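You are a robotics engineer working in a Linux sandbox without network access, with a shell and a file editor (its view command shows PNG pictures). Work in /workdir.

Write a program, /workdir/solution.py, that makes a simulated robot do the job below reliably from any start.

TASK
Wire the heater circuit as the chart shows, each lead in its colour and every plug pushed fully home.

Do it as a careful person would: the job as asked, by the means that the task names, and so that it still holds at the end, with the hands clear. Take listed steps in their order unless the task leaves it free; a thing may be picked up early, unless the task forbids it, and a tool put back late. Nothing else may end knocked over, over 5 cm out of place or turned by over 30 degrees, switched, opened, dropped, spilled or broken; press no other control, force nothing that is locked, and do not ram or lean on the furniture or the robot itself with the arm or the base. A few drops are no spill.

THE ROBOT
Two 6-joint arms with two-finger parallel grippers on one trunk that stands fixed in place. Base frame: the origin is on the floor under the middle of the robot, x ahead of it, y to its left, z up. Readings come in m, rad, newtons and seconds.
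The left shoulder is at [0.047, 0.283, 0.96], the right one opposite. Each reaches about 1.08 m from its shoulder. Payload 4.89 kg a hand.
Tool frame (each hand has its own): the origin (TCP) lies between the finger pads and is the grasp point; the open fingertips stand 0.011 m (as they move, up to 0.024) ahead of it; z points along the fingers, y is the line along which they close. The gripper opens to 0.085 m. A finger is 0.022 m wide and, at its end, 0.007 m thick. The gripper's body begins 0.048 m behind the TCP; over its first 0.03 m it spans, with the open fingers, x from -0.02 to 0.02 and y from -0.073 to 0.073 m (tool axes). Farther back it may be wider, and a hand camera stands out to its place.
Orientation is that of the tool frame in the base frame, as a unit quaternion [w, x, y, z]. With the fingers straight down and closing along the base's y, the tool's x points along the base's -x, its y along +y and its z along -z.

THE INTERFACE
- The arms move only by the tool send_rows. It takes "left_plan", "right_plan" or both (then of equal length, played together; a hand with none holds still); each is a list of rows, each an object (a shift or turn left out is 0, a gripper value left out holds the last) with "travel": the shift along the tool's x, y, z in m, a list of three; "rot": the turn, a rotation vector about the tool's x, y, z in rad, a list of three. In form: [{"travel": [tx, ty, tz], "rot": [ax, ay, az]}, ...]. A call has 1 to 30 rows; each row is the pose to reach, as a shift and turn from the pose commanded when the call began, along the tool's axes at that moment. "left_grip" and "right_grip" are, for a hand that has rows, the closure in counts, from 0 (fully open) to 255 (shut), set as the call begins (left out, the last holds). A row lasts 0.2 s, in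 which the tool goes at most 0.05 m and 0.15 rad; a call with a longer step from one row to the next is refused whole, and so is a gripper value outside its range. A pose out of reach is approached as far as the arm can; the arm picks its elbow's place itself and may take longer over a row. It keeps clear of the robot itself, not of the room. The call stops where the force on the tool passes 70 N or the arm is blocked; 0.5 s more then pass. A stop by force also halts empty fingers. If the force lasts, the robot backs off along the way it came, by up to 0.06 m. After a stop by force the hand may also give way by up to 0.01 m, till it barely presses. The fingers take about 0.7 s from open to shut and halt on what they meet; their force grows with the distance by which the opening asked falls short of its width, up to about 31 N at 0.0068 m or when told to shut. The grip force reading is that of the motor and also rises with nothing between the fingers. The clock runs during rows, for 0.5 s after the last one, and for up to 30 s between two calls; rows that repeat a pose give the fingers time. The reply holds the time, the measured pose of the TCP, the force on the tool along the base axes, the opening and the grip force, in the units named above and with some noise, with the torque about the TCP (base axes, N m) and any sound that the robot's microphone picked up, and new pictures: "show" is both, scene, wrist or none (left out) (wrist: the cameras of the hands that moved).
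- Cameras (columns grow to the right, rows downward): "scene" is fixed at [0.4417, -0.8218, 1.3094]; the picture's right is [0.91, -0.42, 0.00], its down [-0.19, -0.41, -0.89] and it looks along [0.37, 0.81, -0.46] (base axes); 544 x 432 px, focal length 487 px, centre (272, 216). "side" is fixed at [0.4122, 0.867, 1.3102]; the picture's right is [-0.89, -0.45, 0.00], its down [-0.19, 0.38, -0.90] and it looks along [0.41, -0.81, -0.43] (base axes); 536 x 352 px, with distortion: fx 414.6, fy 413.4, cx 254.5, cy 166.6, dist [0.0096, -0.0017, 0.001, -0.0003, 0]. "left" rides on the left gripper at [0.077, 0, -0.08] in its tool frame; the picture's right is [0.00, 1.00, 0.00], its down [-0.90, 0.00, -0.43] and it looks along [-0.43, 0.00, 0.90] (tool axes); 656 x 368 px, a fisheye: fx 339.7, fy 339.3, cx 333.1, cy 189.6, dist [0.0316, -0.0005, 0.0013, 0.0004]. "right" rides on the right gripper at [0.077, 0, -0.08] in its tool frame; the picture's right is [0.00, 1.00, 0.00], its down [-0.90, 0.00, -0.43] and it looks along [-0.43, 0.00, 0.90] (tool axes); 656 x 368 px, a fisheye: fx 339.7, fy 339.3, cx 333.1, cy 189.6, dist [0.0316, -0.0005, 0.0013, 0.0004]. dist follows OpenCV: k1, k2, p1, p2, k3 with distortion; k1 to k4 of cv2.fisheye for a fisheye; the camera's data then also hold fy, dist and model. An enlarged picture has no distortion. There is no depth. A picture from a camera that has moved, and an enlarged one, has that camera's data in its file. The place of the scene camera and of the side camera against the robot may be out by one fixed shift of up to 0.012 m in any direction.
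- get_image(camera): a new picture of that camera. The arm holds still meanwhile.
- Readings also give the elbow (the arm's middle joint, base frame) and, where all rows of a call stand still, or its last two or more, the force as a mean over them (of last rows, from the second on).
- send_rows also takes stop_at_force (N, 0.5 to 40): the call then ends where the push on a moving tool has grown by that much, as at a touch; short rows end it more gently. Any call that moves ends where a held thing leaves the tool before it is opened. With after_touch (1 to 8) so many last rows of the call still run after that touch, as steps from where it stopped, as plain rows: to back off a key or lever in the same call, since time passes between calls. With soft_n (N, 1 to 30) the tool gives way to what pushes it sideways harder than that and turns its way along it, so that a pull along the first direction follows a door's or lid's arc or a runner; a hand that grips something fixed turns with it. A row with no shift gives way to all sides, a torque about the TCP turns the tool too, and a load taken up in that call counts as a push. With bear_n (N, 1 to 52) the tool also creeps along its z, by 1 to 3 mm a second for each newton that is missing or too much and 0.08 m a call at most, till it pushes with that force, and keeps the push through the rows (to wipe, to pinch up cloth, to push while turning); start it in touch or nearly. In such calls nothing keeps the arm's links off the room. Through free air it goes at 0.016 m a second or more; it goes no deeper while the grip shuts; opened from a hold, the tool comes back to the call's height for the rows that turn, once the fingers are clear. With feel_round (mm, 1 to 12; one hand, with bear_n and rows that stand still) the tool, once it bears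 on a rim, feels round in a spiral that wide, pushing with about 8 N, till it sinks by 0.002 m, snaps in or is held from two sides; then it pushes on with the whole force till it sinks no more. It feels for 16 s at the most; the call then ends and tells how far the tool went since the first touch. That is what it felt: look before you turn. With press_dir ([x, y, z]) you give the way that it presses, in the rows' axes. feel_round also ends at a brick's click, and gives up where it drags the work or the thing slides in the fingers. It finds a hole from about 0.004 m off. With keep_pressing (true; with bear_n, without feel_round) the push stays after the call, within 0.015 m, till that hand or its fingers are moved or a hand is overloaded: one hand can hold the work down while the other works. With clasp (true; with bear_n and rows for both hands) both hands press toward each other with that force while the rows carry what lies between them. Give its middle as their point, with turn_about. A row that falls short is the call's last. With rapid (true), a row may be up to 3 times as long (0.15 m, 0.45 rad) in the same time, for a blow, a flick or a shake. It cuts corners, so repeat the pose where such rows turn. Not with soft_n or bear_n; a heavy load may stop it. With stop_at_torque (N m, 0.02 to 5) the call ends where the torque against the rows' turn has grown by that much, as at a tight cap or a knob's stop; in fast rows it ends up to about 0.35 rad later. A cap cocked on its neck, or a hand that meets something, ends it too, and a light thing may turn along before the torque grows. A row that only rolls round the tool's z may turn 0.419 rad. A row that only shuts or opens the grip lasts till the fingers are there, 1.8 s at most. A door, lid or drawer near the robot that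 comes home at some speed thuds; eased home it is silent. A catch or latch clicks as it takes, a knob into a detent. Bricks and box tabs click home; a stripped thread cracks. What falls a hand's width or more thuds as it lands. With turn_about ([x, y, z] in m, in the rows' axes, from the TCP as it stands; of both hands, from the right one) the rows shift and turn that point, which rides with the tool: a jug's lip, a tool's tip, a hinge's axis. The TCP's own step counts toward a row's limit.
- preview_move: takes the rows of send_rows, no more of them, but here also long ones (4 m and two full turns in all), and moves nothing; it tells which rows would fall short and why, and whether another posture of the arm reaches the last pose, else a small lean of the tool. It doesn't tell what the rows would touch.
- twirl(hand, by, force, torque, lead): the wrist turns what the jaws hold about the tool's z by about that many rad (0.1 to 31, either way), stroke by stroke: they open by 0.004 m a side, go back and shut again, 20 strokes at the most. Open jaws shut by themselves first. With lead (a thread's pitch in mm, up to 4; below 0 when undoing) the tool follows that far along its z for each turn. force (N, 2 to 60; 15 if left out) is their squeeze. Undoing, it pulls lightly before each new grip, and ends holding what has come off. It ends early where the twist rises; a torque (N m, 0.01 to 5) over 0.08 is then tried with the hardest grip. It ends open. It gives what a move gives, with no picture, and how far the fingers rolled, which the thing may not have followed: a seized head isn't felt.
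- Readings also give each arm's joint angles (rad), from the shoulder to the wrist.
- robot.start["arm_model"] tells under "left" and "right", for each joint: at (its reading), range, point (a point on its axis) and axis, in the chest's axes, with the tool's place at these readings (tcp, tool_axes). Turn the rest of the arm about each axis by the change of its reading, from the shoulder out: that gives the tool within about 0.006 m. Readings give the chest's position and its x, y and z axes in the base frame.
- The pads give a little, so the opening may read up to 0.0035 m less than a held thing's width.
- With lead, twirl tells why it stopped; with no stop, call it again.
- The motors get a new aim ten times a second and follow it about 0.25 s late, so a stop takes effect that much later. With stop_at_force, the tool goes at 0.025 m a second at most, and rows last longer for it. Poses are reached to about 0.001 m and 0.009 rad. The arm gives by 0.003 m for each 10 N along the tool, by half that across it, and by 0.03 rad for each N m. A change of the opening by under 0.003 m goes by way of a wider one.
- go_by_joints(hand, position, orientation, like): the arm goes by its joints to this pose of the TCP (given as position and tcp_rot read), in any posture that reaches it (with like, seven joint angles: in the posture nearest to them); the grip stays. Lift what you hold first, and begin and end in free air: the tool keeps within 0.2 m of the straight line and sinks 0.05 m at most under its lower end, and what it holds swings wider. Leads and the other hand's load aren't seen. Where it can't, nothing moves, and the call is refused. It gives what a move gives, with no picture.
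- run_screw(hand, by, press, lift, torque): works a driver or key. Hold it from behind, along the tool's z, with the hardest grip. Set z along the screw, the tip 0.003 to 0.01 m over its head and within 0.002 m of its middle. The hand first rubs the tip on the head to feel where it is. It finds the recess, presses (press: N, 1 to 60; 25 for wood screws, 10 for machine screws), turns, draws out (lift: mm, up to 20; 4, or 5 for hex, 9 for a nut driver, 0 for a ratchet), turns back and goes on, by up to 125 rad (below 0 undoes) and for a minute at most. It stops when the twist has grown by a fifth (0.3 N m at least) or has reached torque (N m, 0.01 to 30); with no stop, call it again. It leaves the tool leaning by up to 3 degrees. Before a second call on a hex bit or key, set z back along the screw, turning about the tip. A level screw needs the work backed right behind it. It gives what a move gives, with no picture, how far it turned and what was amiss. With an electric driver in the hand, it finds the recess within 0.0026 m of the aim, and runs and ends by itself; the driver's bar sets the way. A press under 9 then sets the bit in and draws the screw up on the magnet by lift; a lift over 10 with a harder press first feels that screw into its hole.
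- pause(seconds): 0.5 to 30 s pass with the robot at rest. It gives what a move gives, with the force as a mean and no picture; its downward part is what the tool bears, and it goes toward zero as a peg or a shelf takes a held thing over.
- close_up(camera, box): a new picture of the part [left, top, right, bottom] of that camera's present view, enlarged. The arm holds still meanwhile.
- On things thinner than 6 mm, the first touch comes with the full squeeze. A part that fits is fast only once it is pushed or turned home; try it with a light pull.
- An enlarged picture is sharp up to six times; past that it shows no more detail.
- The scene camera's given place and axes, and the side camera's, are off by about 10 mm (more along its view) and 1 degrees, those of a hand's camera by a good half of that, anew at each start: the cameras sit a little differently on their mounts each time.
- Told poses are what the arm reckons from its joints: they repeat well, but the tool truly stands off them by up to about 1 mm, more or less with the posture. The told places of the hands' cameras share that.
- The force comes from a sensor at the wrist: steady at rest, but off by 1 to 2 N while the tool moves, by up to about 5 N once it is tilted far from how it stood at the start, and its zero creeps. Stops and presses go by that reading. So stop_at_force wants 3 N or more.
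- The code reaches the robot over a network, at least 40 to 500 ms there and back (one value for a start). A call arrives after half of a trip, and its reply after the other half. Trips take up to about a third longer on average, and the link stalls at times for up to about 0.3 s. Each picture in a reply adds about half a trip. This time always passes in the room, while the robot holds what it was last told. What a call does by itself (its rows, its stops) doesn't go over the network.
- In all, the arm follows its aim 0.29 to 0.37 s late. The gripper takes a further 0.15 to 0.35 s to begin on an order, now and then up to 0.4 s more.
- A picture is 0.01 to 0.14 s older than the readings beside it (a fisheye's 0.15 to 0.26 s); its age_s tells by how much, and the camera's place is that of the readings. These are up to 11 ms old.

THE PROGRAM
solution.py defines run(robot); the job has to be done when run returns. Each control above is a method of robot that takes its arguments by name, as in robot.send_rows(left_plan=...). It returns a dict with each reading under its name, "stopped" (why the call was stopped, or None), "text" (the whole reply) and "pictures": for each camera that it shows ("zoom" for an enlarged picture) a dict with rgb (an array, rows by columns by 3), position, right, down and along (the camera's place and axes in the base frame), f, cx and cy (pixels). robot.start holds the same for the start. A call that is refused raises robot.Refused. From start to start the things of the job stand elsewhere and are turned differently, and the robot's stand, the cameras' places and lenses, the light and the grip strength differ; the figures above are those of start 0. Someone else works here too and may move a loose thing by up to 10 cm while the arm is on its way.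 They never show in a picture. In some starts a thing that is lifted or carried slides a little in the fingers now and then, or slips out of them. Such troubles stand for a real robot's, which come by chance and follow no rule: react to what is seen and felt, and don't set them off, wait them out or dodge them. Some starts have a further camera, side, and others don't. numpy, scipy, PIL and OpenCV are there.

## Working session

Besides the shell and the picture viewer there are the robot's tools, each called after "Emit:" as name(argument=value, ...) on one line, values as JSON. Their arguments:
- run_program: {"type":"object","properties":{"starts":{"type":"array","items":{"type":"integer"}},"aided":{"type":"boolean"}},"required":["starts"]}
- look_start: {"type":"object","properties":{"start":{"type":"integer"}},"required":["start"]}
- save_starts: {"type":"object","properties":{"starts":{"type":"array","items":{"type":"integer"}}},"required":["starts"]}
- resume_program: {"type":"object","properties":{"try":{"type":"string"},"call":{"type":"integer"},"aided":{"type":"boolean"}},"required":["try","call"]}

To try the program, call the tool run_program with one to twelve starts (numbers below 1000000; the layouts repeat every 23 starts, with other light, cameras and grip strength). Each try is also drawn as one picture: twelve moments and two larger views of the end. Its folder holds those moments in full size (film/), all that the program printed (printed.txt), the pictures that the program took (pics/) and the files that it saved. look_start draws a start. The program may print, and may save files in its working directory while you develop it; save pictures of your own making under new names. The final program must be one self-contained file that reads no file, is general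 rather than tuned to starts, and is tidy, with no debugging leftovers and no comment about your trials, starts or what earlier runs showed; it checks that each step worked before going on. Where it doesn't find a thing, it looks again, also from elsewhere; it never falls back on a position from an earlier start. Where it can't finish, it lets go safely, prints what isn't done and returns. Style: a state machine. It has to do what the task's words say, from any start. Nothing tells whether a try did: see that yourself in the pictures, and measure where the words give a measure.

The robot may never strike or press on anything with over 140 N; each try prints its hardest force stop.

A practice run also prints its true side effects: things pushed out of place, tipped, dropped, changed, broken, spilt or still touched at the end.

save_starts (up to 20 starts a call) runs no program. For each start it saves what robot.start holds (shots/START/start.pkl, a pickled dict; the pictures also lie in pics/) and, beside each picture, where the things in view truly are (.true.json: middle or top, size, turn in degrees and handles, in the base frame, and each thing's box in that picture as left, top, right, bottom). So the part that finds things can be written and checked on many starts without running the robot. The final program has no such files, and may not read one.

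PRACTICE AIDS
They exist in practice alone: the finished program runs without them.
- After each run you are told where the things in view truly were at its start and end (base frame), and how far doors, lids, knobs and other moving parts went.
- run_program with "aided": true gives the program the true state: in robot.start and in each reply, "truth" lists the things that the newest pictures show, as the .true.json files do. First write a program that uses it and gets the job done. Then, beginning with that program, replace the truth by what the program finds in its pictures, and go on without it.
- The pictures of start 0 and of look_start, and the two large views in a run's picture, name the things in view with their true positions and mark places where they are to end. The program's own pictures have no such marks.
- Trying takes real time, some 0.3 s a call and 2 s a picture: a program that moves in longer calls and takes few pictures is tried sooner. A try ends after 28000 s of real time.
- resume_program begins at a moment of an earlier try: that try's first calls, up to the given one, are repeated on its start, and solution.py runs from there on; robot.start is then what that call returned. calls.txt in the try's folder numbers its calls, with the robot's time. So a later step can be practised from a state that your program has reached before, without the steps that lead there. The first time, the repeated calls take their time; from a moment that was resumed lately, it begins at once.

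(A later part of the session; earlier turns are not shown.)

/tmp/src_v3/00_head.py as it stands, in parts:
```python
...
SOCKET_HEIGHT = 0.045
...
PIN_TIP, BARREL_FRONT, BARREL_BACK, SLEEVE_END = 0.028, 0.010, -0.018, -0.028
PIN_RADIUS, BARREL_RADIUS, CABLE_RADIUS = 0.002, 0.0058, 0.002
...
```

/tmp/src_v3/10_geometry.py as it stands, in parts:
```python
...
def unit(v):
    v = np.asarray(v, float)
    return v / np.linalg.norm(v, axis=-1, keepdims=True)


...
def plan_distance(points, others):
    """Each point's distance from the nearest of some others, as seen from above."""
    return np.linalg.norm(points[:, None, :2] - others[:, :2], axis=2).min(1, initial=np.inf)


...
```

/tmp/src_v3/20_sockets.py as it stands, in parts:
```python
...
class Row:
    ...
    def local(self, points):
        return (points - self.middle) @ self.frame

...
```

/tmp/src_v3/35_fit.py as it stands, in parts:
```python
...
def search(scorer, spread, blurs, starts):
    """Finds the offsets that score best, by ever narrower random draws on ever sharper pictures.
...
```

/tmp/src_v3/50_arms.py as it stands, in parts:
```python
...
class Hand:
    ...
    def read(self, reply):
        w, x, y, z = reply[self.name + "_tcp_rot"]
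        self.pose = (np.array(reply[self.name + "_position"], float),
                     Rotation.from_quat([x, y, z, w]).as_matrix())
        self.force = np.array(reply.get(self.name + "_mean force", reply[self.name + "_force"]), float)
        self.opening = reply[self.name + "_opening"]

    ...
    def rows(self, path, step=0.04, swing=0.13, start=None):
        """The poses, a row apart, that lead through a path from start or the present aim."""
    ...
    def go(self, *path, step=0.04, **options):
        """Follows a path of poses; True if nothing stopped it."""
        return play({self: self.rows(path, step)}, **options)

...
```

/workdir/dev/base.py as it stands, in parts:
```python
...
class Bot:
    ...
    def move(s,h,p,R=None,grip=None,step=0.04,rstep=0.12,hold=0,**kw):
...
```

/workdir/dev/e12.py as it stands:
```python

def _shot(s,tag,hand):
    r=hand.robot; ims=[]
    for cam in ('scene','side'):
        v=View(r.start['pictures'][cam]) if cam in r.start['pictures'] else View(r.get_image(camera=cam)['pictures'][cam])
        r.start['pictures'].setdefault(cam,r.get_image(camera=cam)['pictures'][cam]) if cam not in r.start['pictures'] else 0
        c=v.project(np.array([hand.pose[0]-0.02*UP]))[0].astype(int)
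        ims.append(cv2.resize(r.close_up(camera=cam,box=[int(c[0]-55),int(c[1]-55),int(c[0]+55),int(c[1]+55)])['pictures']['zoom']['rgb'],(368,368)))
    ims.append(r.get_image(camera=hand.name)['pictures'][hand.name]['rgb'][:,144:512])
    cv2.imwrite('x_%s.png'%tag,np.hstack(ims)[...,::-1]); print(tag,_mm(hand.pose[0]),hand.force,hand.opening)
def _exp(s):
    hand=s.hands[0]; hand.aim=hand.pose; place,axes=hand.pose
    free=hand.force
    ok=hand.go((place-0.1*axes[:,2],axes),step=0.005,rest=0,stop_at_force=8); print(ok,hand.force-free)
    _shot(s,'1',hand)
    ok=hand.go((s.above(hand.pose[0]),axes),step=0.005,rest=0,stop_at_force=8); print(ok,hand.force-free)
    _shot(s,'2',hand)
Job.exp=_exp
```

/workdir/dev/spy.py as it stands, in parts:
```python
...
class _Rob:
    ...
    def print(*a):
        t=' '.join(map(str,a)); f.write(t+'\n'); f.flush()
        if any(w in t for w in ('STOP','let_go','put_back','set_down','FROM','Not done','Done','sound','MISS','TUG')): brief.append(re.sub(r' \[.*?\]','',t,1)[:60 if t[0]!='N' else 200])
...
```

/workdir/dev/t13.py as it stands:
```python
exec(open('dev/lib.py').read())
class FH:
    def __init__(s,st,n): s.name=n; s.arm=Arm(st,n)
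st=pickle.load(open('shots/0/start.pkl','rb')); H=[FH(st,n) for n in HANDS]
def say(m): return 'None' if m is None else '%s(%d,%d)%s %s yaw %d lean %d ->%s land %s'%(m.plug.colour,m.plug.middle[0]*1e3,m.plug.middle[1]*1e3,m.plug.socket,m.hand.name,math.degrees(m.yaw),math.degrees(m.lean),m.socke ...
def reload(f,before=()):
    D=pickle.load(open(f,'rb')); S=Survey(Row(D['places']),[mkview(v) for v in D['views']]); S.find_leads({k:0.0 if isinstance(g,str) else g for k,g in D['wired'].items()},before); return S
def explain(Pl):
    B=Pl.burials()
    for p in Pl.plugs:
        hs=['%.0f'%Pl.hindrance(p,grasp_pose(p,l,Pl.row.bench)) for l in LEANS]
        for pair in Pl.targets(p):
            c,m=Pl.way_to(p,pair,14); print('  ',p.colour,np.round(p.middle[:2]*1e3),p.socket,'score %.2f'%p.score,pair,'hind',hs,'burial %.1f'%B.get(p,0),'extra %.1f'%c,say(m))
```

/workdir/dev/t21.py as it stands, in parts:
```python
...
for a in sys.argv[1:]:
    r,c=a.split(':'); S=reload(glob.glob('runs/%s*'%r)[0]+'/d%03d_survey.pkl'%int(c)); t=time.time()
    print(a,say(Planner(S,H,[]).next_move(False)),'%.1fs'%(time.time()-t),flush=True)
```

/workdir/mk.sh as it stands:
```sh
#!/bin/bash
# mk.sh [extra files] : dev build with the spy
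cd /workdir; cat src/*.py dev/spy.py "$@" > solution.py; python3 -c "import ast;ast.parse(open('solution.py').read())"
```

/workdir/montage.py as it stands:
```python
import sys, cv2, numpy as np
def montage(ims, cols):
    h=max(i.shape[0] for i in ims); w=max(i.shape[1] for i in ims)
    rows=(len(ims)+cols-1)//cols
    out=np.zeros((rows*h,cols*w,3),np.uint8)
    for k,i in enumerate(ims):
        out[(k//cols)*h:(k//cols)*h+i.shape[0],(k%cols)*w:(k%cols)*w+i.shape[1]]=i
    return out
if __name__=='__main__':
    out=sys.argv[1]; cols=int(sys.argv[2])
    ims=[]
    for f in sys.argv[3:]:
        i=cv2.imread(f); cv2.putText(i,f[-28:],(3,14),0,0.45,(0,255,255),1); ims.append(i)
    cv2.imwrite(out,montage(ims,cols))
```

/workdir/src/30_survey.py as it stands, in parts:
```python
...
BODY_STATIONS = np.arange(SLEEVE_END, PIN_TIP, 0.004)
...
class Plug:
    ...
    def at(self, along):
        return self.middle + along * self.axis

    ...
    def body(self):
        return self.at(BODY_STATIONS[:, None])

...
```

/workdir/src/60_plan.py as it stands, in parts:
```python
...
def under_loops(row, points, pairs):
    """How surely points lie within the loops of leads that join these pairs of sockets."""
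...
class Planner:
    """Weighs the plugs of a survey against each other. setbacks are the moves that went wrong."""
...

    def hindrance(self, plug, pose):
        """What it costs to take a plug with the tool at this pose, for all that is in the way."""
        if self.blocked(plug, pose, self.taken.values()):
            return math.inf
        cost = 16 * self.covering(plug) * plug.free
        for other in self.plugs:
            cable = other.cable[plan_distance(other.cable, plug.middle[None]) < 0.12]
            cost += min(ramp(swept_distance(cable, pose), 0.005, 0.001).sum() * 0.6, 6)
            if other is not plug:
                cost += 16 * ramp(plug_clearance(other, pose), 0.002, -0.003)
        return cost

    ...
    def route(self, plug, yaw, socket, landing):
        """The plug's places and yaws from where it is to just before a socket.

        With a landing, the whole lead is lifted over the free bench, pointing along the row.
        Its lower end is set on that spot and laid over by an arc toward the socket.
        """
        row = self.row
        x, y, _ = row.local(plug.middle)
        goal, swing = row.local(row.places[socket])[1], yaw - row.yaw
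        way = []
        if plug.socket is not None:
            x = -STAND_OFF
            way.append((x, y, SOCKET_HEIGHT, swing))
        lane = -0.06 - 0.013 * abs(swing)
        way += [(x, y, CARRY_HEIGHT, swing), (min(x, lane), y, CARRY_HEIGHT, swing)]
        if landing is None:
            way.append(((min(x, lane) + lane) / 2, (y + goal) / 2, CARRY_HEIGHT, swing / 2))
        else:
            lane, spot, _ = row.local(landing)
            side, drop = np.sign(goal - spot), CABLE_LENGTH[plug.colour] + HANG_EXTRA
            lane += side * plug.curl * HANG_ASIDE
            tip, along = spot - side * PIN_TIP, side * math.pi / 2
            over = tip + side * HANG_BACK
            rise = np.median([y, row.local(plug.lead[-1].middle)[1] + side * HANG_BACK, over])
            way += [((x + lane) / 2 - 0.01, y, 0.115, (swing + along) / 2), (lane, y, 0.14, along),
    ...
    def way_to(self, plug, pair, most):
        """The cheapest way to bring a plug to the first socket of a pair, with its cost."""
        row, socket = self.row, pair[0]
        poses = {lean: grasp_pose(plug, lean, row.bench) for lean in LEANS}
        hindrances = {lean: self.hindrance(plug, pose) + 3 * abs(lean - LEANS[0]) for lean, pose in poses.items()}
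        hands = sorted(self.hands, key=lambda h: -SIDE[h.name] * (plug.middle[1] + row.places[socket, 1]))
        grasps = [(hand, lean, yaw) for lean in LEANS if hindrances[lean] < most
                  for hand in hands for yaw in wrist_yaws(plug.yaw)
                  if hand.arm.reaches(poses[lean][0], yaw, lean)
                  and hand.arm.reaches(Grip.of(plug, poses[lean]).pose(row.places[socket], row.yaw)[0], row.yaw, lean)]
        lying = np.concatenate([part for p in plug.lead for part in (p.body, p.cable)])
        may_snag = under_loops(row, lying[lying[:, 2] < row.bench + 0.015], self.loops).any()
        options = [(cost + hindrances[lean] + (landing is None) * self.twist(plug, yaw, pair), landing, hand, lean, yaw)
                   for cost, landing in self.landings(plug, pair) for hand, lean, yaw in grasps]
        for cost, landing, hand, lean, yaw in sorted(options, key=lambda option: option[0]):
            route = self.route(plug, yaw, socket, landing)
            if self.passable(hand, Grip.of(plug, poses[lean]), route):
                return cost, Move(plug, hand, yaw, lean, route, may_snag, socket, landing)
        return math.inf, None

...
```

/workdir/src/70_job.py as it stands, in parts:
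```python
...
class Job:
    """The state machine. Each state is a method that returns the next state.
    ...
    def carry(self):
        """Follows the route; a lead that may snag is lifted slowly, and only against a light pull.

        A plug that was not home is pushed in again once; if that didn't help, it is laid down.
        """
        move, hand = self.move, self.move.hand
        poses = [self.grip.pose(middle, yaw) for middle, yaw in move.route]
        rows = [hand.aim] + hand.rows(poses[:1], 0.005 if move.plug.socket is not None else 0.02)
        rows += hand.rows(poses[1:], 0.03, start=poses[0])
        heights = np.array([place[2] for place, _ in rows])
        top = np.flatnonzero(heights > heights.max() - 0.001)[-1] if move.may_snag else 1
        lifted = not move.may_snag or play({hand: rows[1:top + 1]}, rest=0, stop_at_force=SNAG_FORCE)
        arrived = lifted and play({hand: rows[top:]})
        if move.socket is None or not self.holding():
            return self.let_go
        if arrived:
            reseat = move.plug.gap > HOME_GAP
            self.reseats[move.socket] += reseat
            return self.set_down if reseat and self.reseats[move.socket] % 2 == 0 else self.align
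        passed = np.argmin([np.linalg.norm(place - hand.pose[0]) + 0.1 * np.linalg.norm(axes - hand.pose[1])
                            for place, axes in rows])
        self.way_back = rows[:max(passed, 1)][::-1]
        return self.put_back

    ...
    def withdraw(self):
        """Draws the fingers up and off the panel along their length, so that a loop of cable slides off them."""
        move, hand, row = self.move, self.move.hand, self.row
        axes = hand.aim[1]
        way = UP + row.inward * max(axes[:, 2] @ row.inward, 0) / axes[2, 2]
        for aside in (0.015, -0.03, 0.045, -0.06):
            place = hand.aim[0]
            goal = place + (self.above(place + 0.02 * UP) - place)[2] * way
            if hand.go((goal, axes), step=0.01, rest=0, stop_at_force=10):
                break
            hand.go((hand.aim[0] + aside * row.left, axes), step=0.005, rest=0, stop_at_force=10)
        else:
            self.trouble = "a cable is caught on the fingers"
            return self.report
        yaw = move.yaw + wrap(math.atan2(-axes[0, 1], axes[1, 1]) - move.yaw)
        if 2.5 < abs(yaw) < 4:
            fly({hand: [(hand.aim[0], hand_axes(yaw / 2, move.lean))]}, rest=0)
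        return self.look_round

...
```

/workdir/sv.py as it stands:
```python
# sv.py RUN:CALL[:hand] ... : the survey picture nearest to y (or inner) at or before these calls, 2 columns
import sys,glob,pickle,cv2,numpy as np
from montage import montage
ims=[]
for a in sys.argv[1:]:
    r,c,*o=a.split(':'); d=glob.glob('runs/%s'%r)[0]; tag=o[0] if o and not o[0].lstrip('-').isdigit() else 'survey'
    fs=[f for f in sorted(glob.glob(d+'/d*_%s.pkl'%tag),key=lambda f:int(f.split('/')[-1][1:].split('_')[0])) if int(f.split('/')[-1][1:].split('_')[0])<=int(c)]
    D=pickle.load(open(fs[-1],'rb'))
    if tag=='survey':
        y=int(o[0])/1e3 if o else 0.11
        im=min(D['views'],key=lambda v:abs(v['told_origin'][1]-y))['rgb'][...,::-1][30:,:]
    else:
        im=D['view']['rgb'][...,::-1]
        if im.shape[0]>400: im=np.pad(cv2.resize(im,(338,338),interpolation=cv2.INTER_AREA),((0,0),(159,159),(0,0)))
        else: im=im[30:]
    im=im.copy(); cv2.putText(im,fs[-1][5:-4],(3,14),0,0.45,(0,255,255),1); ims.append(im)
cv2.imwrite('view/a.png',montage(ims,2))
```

View /workdir/view/a.png

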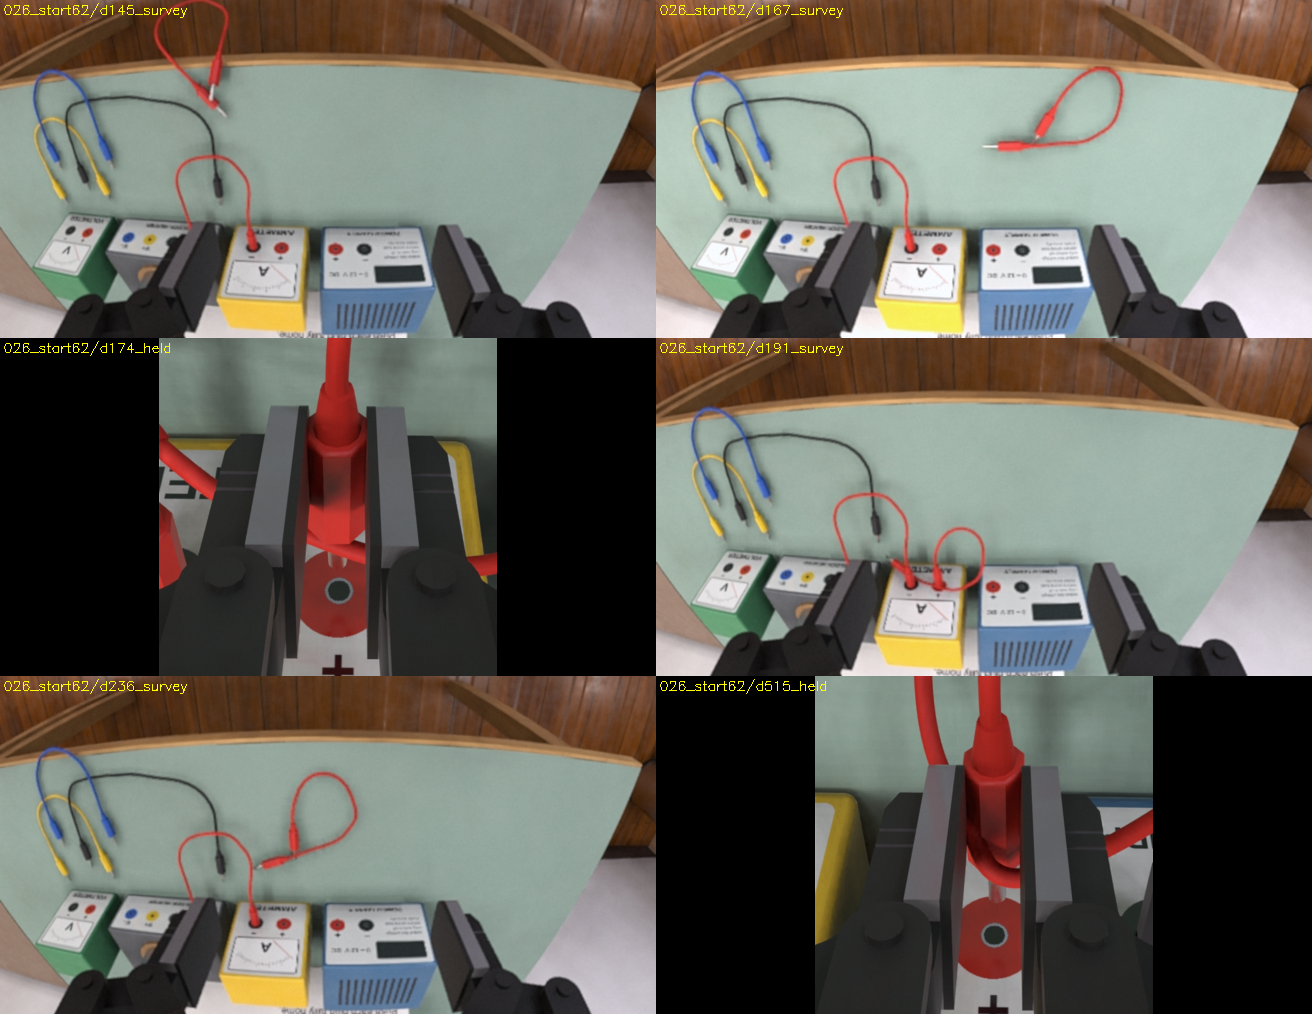

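```bash
cd /workdir && python3 - <<'E'
s=open('dev/e12.py').read()
s=s[:s.index('def _exp')].replace("('scene','side')","('scene',)")+'''def _exp(s):
    hand=s.hands[1]; hand.aim=hand.pose; place,axes=hand.pose
    _shot(s,'0',hand)
    way=-axes[:,2]
    ok=hand.go((place+0.18*way,axes),step=0.01,rest=0,stop_at_force=10); print(ok)
    _shot(s,'1',hand)
    for k in range(2,6):
        if ok: break
        pull=hand.force*[1,1,0]
        hand.go((hand.aim[0]+0.015*unit(pull),axes),step=0.005,rest=0,stop_at_force=10)
        ok=hand.go((hand.aim[0]+0.15*way,axes),step=0.01,rest=0,stop_at_force=10); print(ok)
        _shot(s,str(k),hand)
Job.exp=_exp
'''
open('dev/e12.py','w').write(s)
E
python3 mkres.py 026_start61 225 exp dev/e12.py
```

```text
/workdir/runs/026_start61/state205.pkl {9: np.float64(-9.319598953670708e-05), 7: np.float64(-2.2294124479811628e-05), 6: np.float64(-5.165429829535419e-05), 8: np.float64(0.002798259793472891)}
```

Emit:
resume_program(try="026_start61", call=225)

```text
start 61: the program ran to its end; ended at 394 s after 17 calls; force stops 0; side effects: none; picture: runs/027_start61/film.png
truly, at the start (base frame, m): red lead middle [0.699, 0.321, 0.743]; red plug middle [0.801, 0.336, 0.746], turned -114.0 degrees; red plug middle [0.757, 0.235, 0.746], turned -114.0 degrees; red lead middle [0.769, 0.0, 0.743]; red plug middle [0.852, 0.062, 0.746], turned -85.0 degrees; red plug middle [0.861, -0.048, 0.746], turned -85.0 degrees; black lead middle [0.749, -0.093, 0.743]; black plug middle [0.845, 0.01, 0.746], turned -98.0 degrees; black plug middle [0.858, -0.209, 0.746], turned -93.0 degrees; yellow lead middle [0.659, -0.463, 0.743]; yellow plug middle [0.742, -0.402, 0.746], turned -86.0 degrees; yellow plug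 middle [0.75, -0.512, 0.746], turned -86.0 degrees; blue lead middle [0.769, -0.33, 0.743]; blue plug middle [0.856, -0.275, 0.746], turned -90.0 degrees; blue plug middle [0.857, -0.386, 0.746], turned -90.0 degrees
truly, at the end (base frame, m): red lead middle [0.699, 0.321, 0.743]; red plug middle [0.801, 0.336, 0.746], turned -114.0 degrees; red plug middle [0.757, 0.235, 0.746], turned -114.0 degrees; red lead middle [0.769, 0.0, 0.743]; red plug middle [0.852, 0.062, 0.746], turned -85.0 degrees; red plug middle [0.861, -0.048, 0.746], turned -85.0 degrees; black lead middle [0.749, -0.093, 0.743]; black plug middle [0.845, 0.01, 0.746], turned -98.0 degrees; black plug middle [0.858, -0.209, 0.746], turned -93.0 degrees; yellow lead middle [0.755, -0.239, 0.756]; yellow plug middle [0.88, -0.21, 0.785], turned -90.0 degrees; yellow plug middle [0.771, -0.339, 0.746], turned -121.0 degrees; blue lead middle [0.8, -0.307, 0.793]; blue plug middle [0.879, -0.25, 0.785], turned -89.0 degrees; blue plug middle [0.88, -0.375, 0.785], turned -91.0 degrees
2    #232 STOP stopped in row 6 (right hand): the force on the;    #236 STOP stopped in row 5 (right hand): the force on the 44
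```

```bash
cd /workdir && grep -v STOP runs/027_start61/log.txt | cut -c1-200; python3 montage.py view/a.png 2 $(ls runs/027_start61/x_*.png | head -4)
```

```text
0 [758.0, -334.1, 769.5] [1.15 0.75 0.54] 0.0187
False
1 [747.1, -333.1, 813.1] [ 7.8  4.6 -1.7] 0.0197
False
2 [751.3, -326.3, 843.8] [ 6.7  2.  -3.4] 0.019
True
3 [726.0, -322.9, 989.1] [-0.5  0.  -1. ] 0.0184
```

View /workdir/view/a.png

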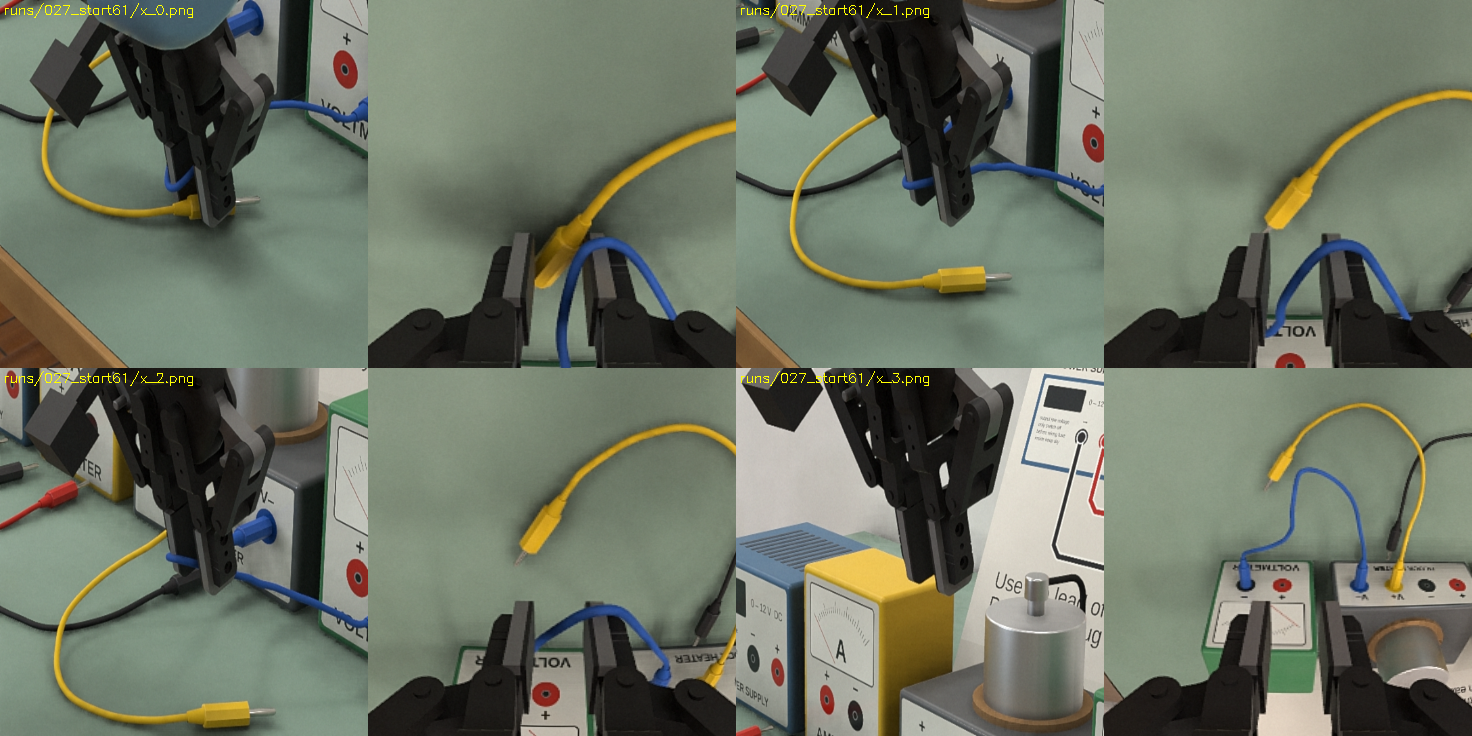

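```bash
cd /workdir && python3 - <<'E'
def sub(f,a,b):
    s=open(f).read(); assert s.count(a)==1,(f,a,s.count(a)); open(f,'w').write(s.replace(a,b))
f='src/70_job.py'
sub(f,'''        """Draws the fingers up and off the panel along their length, so that a loop of cable slides off them."""
''','''        """Draws the fingers up and off the panel along their length; gives way to a cable that clings to them."""
''')
sub(f,"        for aside in (0.015, -0.03, 0.045, -0.06):\n","        for _ in range(7):\n")
sub(f,"hand.go((hand.aim[0] + aside * row.left, axes), step=0.005, rest=0, stop_at_force=10)","hand.go((hand.aim[0] + 0.015 * unit(hand.force * [1, 1, 0]), axes), step=0.005, rest=0, stop_at_force=10)")
f='src/60_plan.py'
sub(f,'''    def hindrance(self, plug, pose):
''','''    def pinned(self, plug):
        """Whether a cable or another plug lies across a loose plug's pin, and would be lifted with it."""
        things = np.concatenate([p.cable for p in self.plugs] + [p.body for p in self.plugs if p is not plug])
        return plug.socket is None and plan_distance(plug.body[BODY_STATIONS > BARREL_FRONT], things).min() < 0.009

    def hindrance(self, plug, pose):
''')
sub(f,'''        With a landing, the whole lead is lifted over the free bench, pointing along the row.
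        Its lower end is set on that spot and laid over by an arc toward the socket.
''','''        A wired or pinned plug is first drawn back. With a landing, the whole lead is lifted over the
        free bench, pointing along the row; its lower end is set on that spot and laid over by an arc.
''')
sub(f,'''            way.append((x, y, SOCKET_HEIGHT, swing))
''','''            way.append((x, y, SOCKET_HEIGHT, swing))
        elif self.pinned(plug):
            x, y, _ = row.local(plug.at(-0.03))
            way.append((x, y, BARREL_RADIUS + 0.002, swing))
''')
sub(f,'''        may_snag = under_loops(row, lying[lying[:, 2] < row.bench + 0.015], self.loops).any()
''','''        may_snag = self.pinned(plug) or under_loops(row, lying[lying[:, 2] < row.bench + 0.015], self.loops).any()
''')
sub('src/70_job.py','''        rows = [hand.aim] + hand.rows(poses[:1], 0.005 if move.plug.socket is not None else 0.02)
''','''        rows = [hand.aim] + hand.rows(poses[:1], 0.005 if move.plug.socket is not None else 0.02)
''')
E
grep -n "def unit" -A3 src/10_geometry.py; grep -n "def plan_distance" -A4 src/*.py
cat > dev/t23.py <<'E'
import multiprocessing as mp
exec(open('dev/t13.py').read())
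def job(a):
    d,call,line=a
    m=re.search(r'(red|black|yellow|blue) \((-?\d+),(-?\d+)\)',line)
    S=reload(d+'/d%03d_survey.pkl'%call); Pl=Planner(S,H,[])
    p=min(Pl.plugs,key=lambda p:np.linalg.norm(p.middle[:2]*1e3-[int(m[2]),int(m[3])]))
    things=np.concatenate([q.cable for q in Pl.plugs]+[q.body for q in Pl.plugs if q is not p])
    return d[5:],call,m[1],round(plan_distance(p.body[BODY_STATIONS>BARREL_FRONT],things).min()*1e3)
jobs=[]
for d in sorted(glob.glob('runs/026*')):
    for l in open(d+'/log.txt'):
        if '] approach' in l and 'FROM' not in l and 'TUG' not in l: jobs.append((d,int(l[1:].split()[0]),l))
with mp.Pool(2) as P: R=P.map(job,jobs)
print(len(R),sorted([r for r in R if r[3]<16],key=lambda r:r[3]))
E
time python3 dev/t23.py; ./tr.sh 026_start7 30 | grep -v -e DROP -e "open 0.0 $"
```

```text
3:def unit(v):
4-    v = np.asarray(v, float)
5-    return v / np.linalg.norm(v, axis=-1, keepdims=True)
6-
src/10_geometry.py:41:def plan_distance(points, others):
src/10_geometry.py-42-    """Each point's distance from the nearest of some others, as seen from above."""
src/10_geometry.py-43-    return np.linalg.norm(points[:, None, :2] - others[:, :2], axis=2).min(1, initial=np.inf)
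src/10_geometry.py-44-
src/10_geometry.py-45-
147 [('026_start61', 167, 'yellow', 1), ('026_start62', 236, 'red', 1), ('026_start67', 96, 'blue', 1), ('026_start72', 93, 'black', 1), ('026_start62', 339, 'blue', 2), ('026_start68', 293, 'black', 2), ('026_start62', 167, 'red', 3), ('026_start69', 75, 'red', 3), ('026_start61', 95, 'blue', 4), ('026_start62', 365, 'blue', 5), ('026_start72', 264, 'red', 5), ('026_start68', 345, 'red', 8), ('026_start71', 246, 'yellow', 11), ('026_start69', 316, 'blue', 12), ('026_start69', 262, 'black', 13), ('026_start65', 174, 'black', 14)]
== 026_start70 11 moves
#75  red (880,18) FROM 4 gap -0.1 left yaw 0 lean 14 -> 4 land [753, 199]
== 026_start71 18 moves
#123  red (726,165) left yaw 52 lean 14 -> 4 land None | fit 1.51 | #130 set_down z 39.1 open 11.5 
 | fit 1.51 | #132 let_go z 1.8 open 11.5 the force on the tool changed by as much as w
#302  guard red (677,-54) right yaw 55 lean 2 -> TUG [0.0, -80.0, 3.0] land None
 | fit  | #308 let_go z 2.9 open 3.2 
#328  guard black (622,-55) right yaw -93 lean 2 -> TUG [0.0, 80.0, 3.0] land None
#352  guard red (671,-146) right yaw 52 lean 2 -> TUG [-55.0, -95.3, 3.0] land None
 | fit  | #358 let_go z 3.1 open 2.9 
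#451  guard red (828,-30) FROM 4 gap -0.1 right yaw 0 lean 14 -> 4 land [666, 109]
== 026_start72 19 moves
#218  yellow (878,-110) FROM 6 gap 0.0 right yaw 0 lean 14 -> 6 land [751, -290]
#264  guard red (818,210) left yaw 15 lean 14 -> 1 land None | fit 1.52 | #275 align MISS 1 
#293  red (878,171) FROM 1 gap 3.0 left yaw 0 lean 11 -> 1 land None
 | fit  | #298 put_back z 36.4 open 12.0 the held thing left the tool; the commanded p
 | fit  | #299 let_go z 37.8 open 11.3 the force on the tool changed by as much as w
#312  guard red (875,171) FROM 1 gap 6.1 left yaw 0 lean 14 -> 1 land None
#455  guard red (878,171) FROM 1 gap 3.0 left yaw 0 lean 11 -> 1 land None
 | fit  | #460 put_back z 38.8 open 11.3 the held thing left the tool; the commanded p
 | fit  | #461 let_go z 44.4 open 2.3 the force on the tool changed by as much as w
#492  guard red (875,171) FROM 1 gap 6.0 left yaw 0 lean 14 -> 1 land None
 | fit  | #498 set_down z 39.1 open 12.0 the held thing left the tool; the commanded p
 | fit  | #500 let_go z 4.9 open 11.5 the force on the tool changed by as much as w
real	2m46.322s
user	5m9.991s
sys	0m5.906s
```

```bash
cd /workdir && sed -i 's/0.015 \* unit(hand.force \* \[1, 1, 0\]), axes), step=0.005, rest=0, stop_at_force=10)/0.015 * heading(pull), axes), step=0.005, rest=0, stop_at_force=10)/; s/^\(            \)hand.go((hand.aim\[0\] + 0.015 \* heading(pull)/\1pull = math.atan2(hand.force[1], hand.force[0])\n&/' src/70_job.py && sed -n '/def withdraw/,/return self.look_round/p' src/70_job.py; awk '/^#123 .*approach/,/^#132 /' runs/026_start71/log.txt | cut -c1-130; awk '/^#264 .*approach/,/^#325 /' runs/026_start72/log.txt | grep -v -e socket -e "] [cil]"| cut -c1-130; python3 sv.py 026_start71:130:held 026_start71:302:-110 026_start72:264:110 026_start72:293:110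 026_start72:293:seat 026_start72:455:110
```

```text
    def withdraw(self):
        """Draws the fingers up and off the panel along their length; gives way to a cable that clings to them."""
        move, hand, row = self.move, self.move.hand, self.row
        axes = hand.aim[1]
        way = UP + row.inward * max(axes[:, 2] @ row.inward, 0) / axes[2, 2]
        for _ in range(7):
            place = hand.aim[0]
            goal = place + (self.above(place + 0.02 * UP) - place)[2] * way
            if hand.go((goal, axes), step=0.01, rest=0, stop_at_force=10):
                break
            pull = math.atan2(hand.force[1], hand.force[0])
            hand.go((hand.aim[0] + 0.015 * heading(pull), axes), step=0.005, rest=0, stop_at_force=10)
        else:
            self.trouble = "a cable is caught on the fingers"
            return self.report
        yaw = move.yaw + wrap(math.atan2(-axes[0, 1], axes[1, 1]) - move.yaw)
        if 2.5 < abs(yaw) < 4:
            fly({hand: [(hand.aim[0], hand_axes(yaw / 2, move.lean))]}, rest=0)
        return self.look_round
#123 [465s/180s] approach red (726,165) left yaw 52 lean 14 -> 4 land None
   fit red plug  [0.9, 0.4, 0.7] yaw 1.3 pitch 1.3 score 1.51
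#126 [474s/186s] grasp 
#128 [483s/193s] carry z -0.4 open 11.5
#129 [498s/198s] align 
   fit red held  [-0.8, -0.1, 1.4] yaw 0.8 pitch 9.8 score 0.43
   fit red slid  [12.7, 0.7, 6.8] yaw -0.7 pitch -13.9 score 0.39
   socket [-0.8, 0.7, 0.3] score 0.61
#130 [503s/198s] set_down z 39.1 open 11.5
   #132 STOP stopped in row 19 (left hand): the force on the tool changed by as much as was asked; the commanded pose now lies on 
#132 [544s/211s] let_go z 1.8 open 11.5
#264 [1016s/493s] approach guard red (818,210) left yaw 15 lean 14 -> 1 land None
   fit red plug  [-4.5, 0.7, -0.1] yaw 3.2 pitch 0.8 score 1.52
#267 [1024s/498s] grasp 
#271 [1061s/514s] align 
   fit red held  [0.1, 0.5, -0.1] yaw -0.1 pitch 0.1 score 0.47
   fit red slid  [0.1, 0.5, -0.1] yaw -0.1 pitch 0.2 score 0.47
   push 5.0 tip [2.9, 0.4, -0.4] F 4.7 [1.1, 0.1] 0.0115
   push 11.0 tip [8.3, 0.1, 0.1] F 8.9 [2.0, 0.9] 0.0115
   push -14.0 tip [-14.2, 0.3, 0.1] F -0.6 [-0.2, -0.3] 0.0115
#275 [1090s/523s] align MISS 1
   fit red held  [0.4, -0.1, 0.1] yaw -0.6 pitch -0.0 score 0.46
   fit red slid  [0.4, -0.1, 0.2] yaw -0.6 pitch -0.0 score 0.46
   push 5.0 tip [3.8, 0.3, 0.3] F 2.2 [0.6, -0.2] 0.0115
   push 11.0 tip [8.9, 0.2, 0.2] F 6.1 [1.6, 0.5] 0.0115
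   push 23.2 tip [15.7, -0.2, 0.5] F 21.9 [2.8, 4.6] 0.0115
#280 [1118s/532s] release 
#281 [1122s/534s] withdraw 
   fit red seat 1 [-3.0, 0.3, -0.0] yaw -0.0 pitch 0.5 score 1.47
   wired 0:-0.1 1:3.0 2:-0.1 5:0.0 7:-0.1 9:-0.1 loose red(714,315,15|0.78>y155) red(697,155,-15|0.73>y315) yel(809,-117,-22|0.69>
#293 [1157s/552s] approach red (878,171) FROM 1 gap 3.0 left yaw 0 lean 11 -> 1 land None
#295 [1160s/558s] grasp 
   #298 STOP stopped in row 7 (left hand): the held thing left the tool; the commanded pose is now the measured one
#298 [1178s/566s] put_back z 36.4 open 12.0
   #299 STOP stopped in row 5 (left hand): the force on the tool changed by as much as was asked; the commanded pose now lies on t
#299 [1184s/568s] release 
#300 [1190s/570s] withdraw 
   fit red seat 1 [-6.1, 0.5, 0.0] yaw -1.0 pitch 0.7 score 1.32
   wired 0:-0.1 1:6.1 2:-0.1 5:0.0 7:-0.1 9:-0.1 loose red(712,315,15|0.79>y155) red(697,155,-15|0.73>y315) yel(809,-117,-22|0.69>
#312 [1220s/588s] approach guard red (875,171) FROM 1 gap 6.1 left yaw 0 lean 14 -> 1 land None
#314 [1224s/593s] grasp 
#318 [1244s/605s] align 
   fit red held  [0.8, 0.4, 0.0] yaw -0.4 pitch -1.1 score 0.51
   fit red slid  [0.3, 0.5, 0.4] yaw -0.4 pitch -1.2 score 0.51
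   push 5.0 tip [4.3, 0.2, -0.4] F 0.4 [-0.2, -0.0] 0.0115
   push 11.0 tip [9.7, -0.1, -0.3] F 3.3 [0.9, 0.6] 0.0115
   push 24.1 tip [16.7, -0.3, -0.1] F 21.3 [1.5, 2.8] 0.0115
#323 [1271s/615s] release 
#324 [1284s/620s] withdraw 
```

View /workdir/view/a.png

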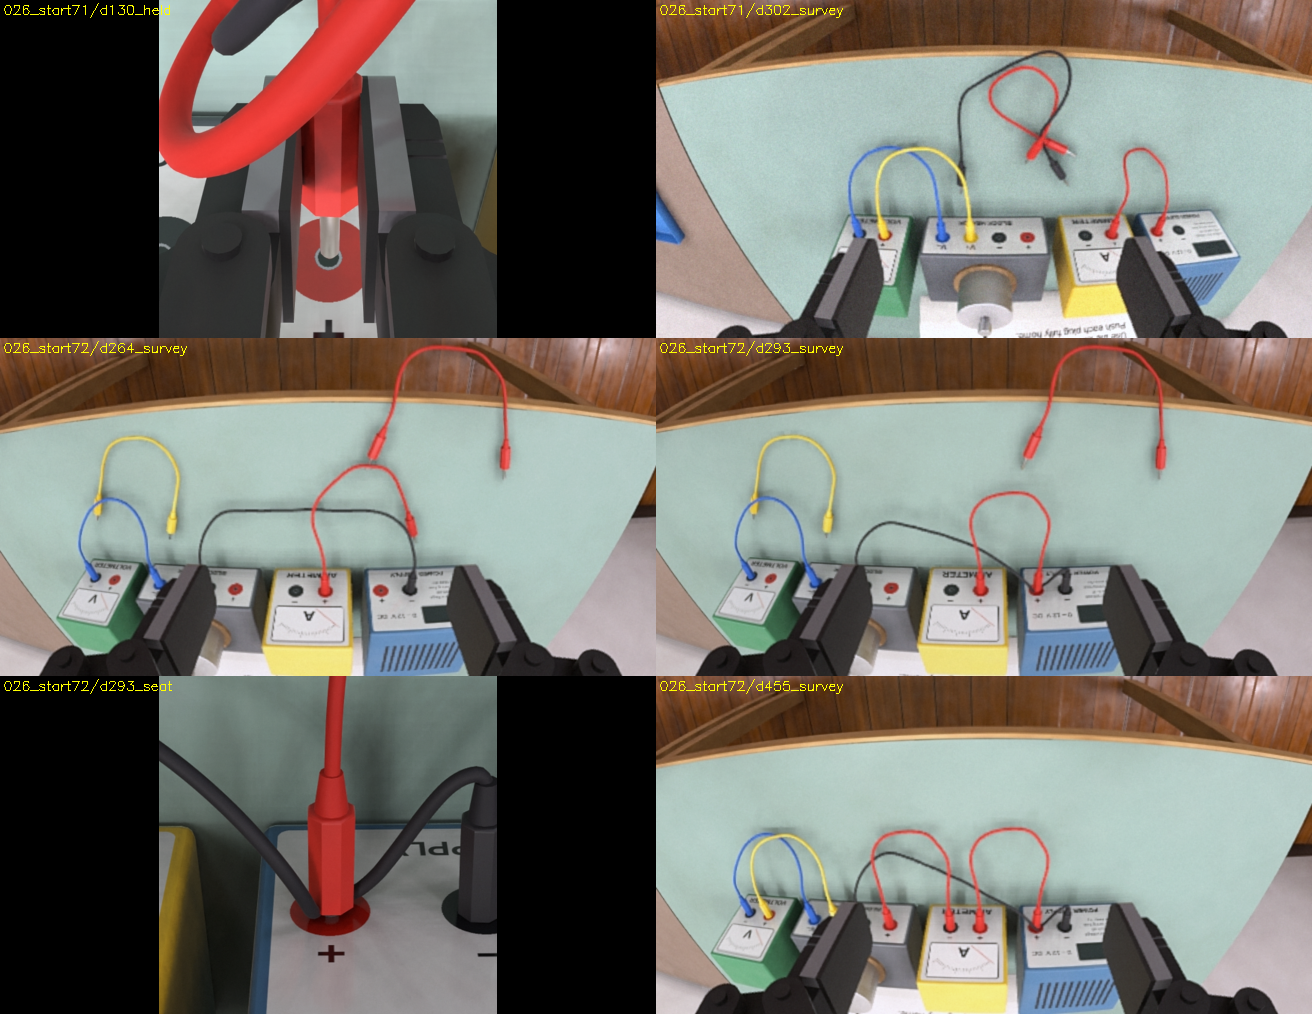

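```bash
cd /workdir && cat > dev/cache.py <<'E'
# cache the plugs of every survey that led to a move
import multiprocessing as mp
exec(open('dev/t13.py').read())
def job(a):
    d,call,line,after=a
    S=reload(d+'/d%03d_survey.pkl'%call)
    return dict(run=d[5:],call=call,line=line,after=after,places=S.row.places,plugs=[{**p.__dict__,'mate':None if p.mate is None else S.plugs.index(p.mate)} for p in S.plugs])
for g in sys.argv[1:]:
    jobs=[]
    for d in sorted(glob.glob('runs/%s*'%g)):
        L=open(d+'/log.txt').read().split('\n'); I=[i for i,l in enumerate(L) if '] approach' in l]+[len(L)]
        for i,j in zip(I,I[1:]): jobs.append((d,int(L[i][1:].split()[0]),L[i],'\n'.join(L[i:j])))
    with mp.Pool(2) as P: pickle.dump(P.map(job,jobs),open('/tmp/cache%s.pkl'%g,'wb'))
E
time python3 dev/cache.py 026 021 019
```

```text
real	9m1.027s
user	17m10.034s
sys	0m19.761s
```

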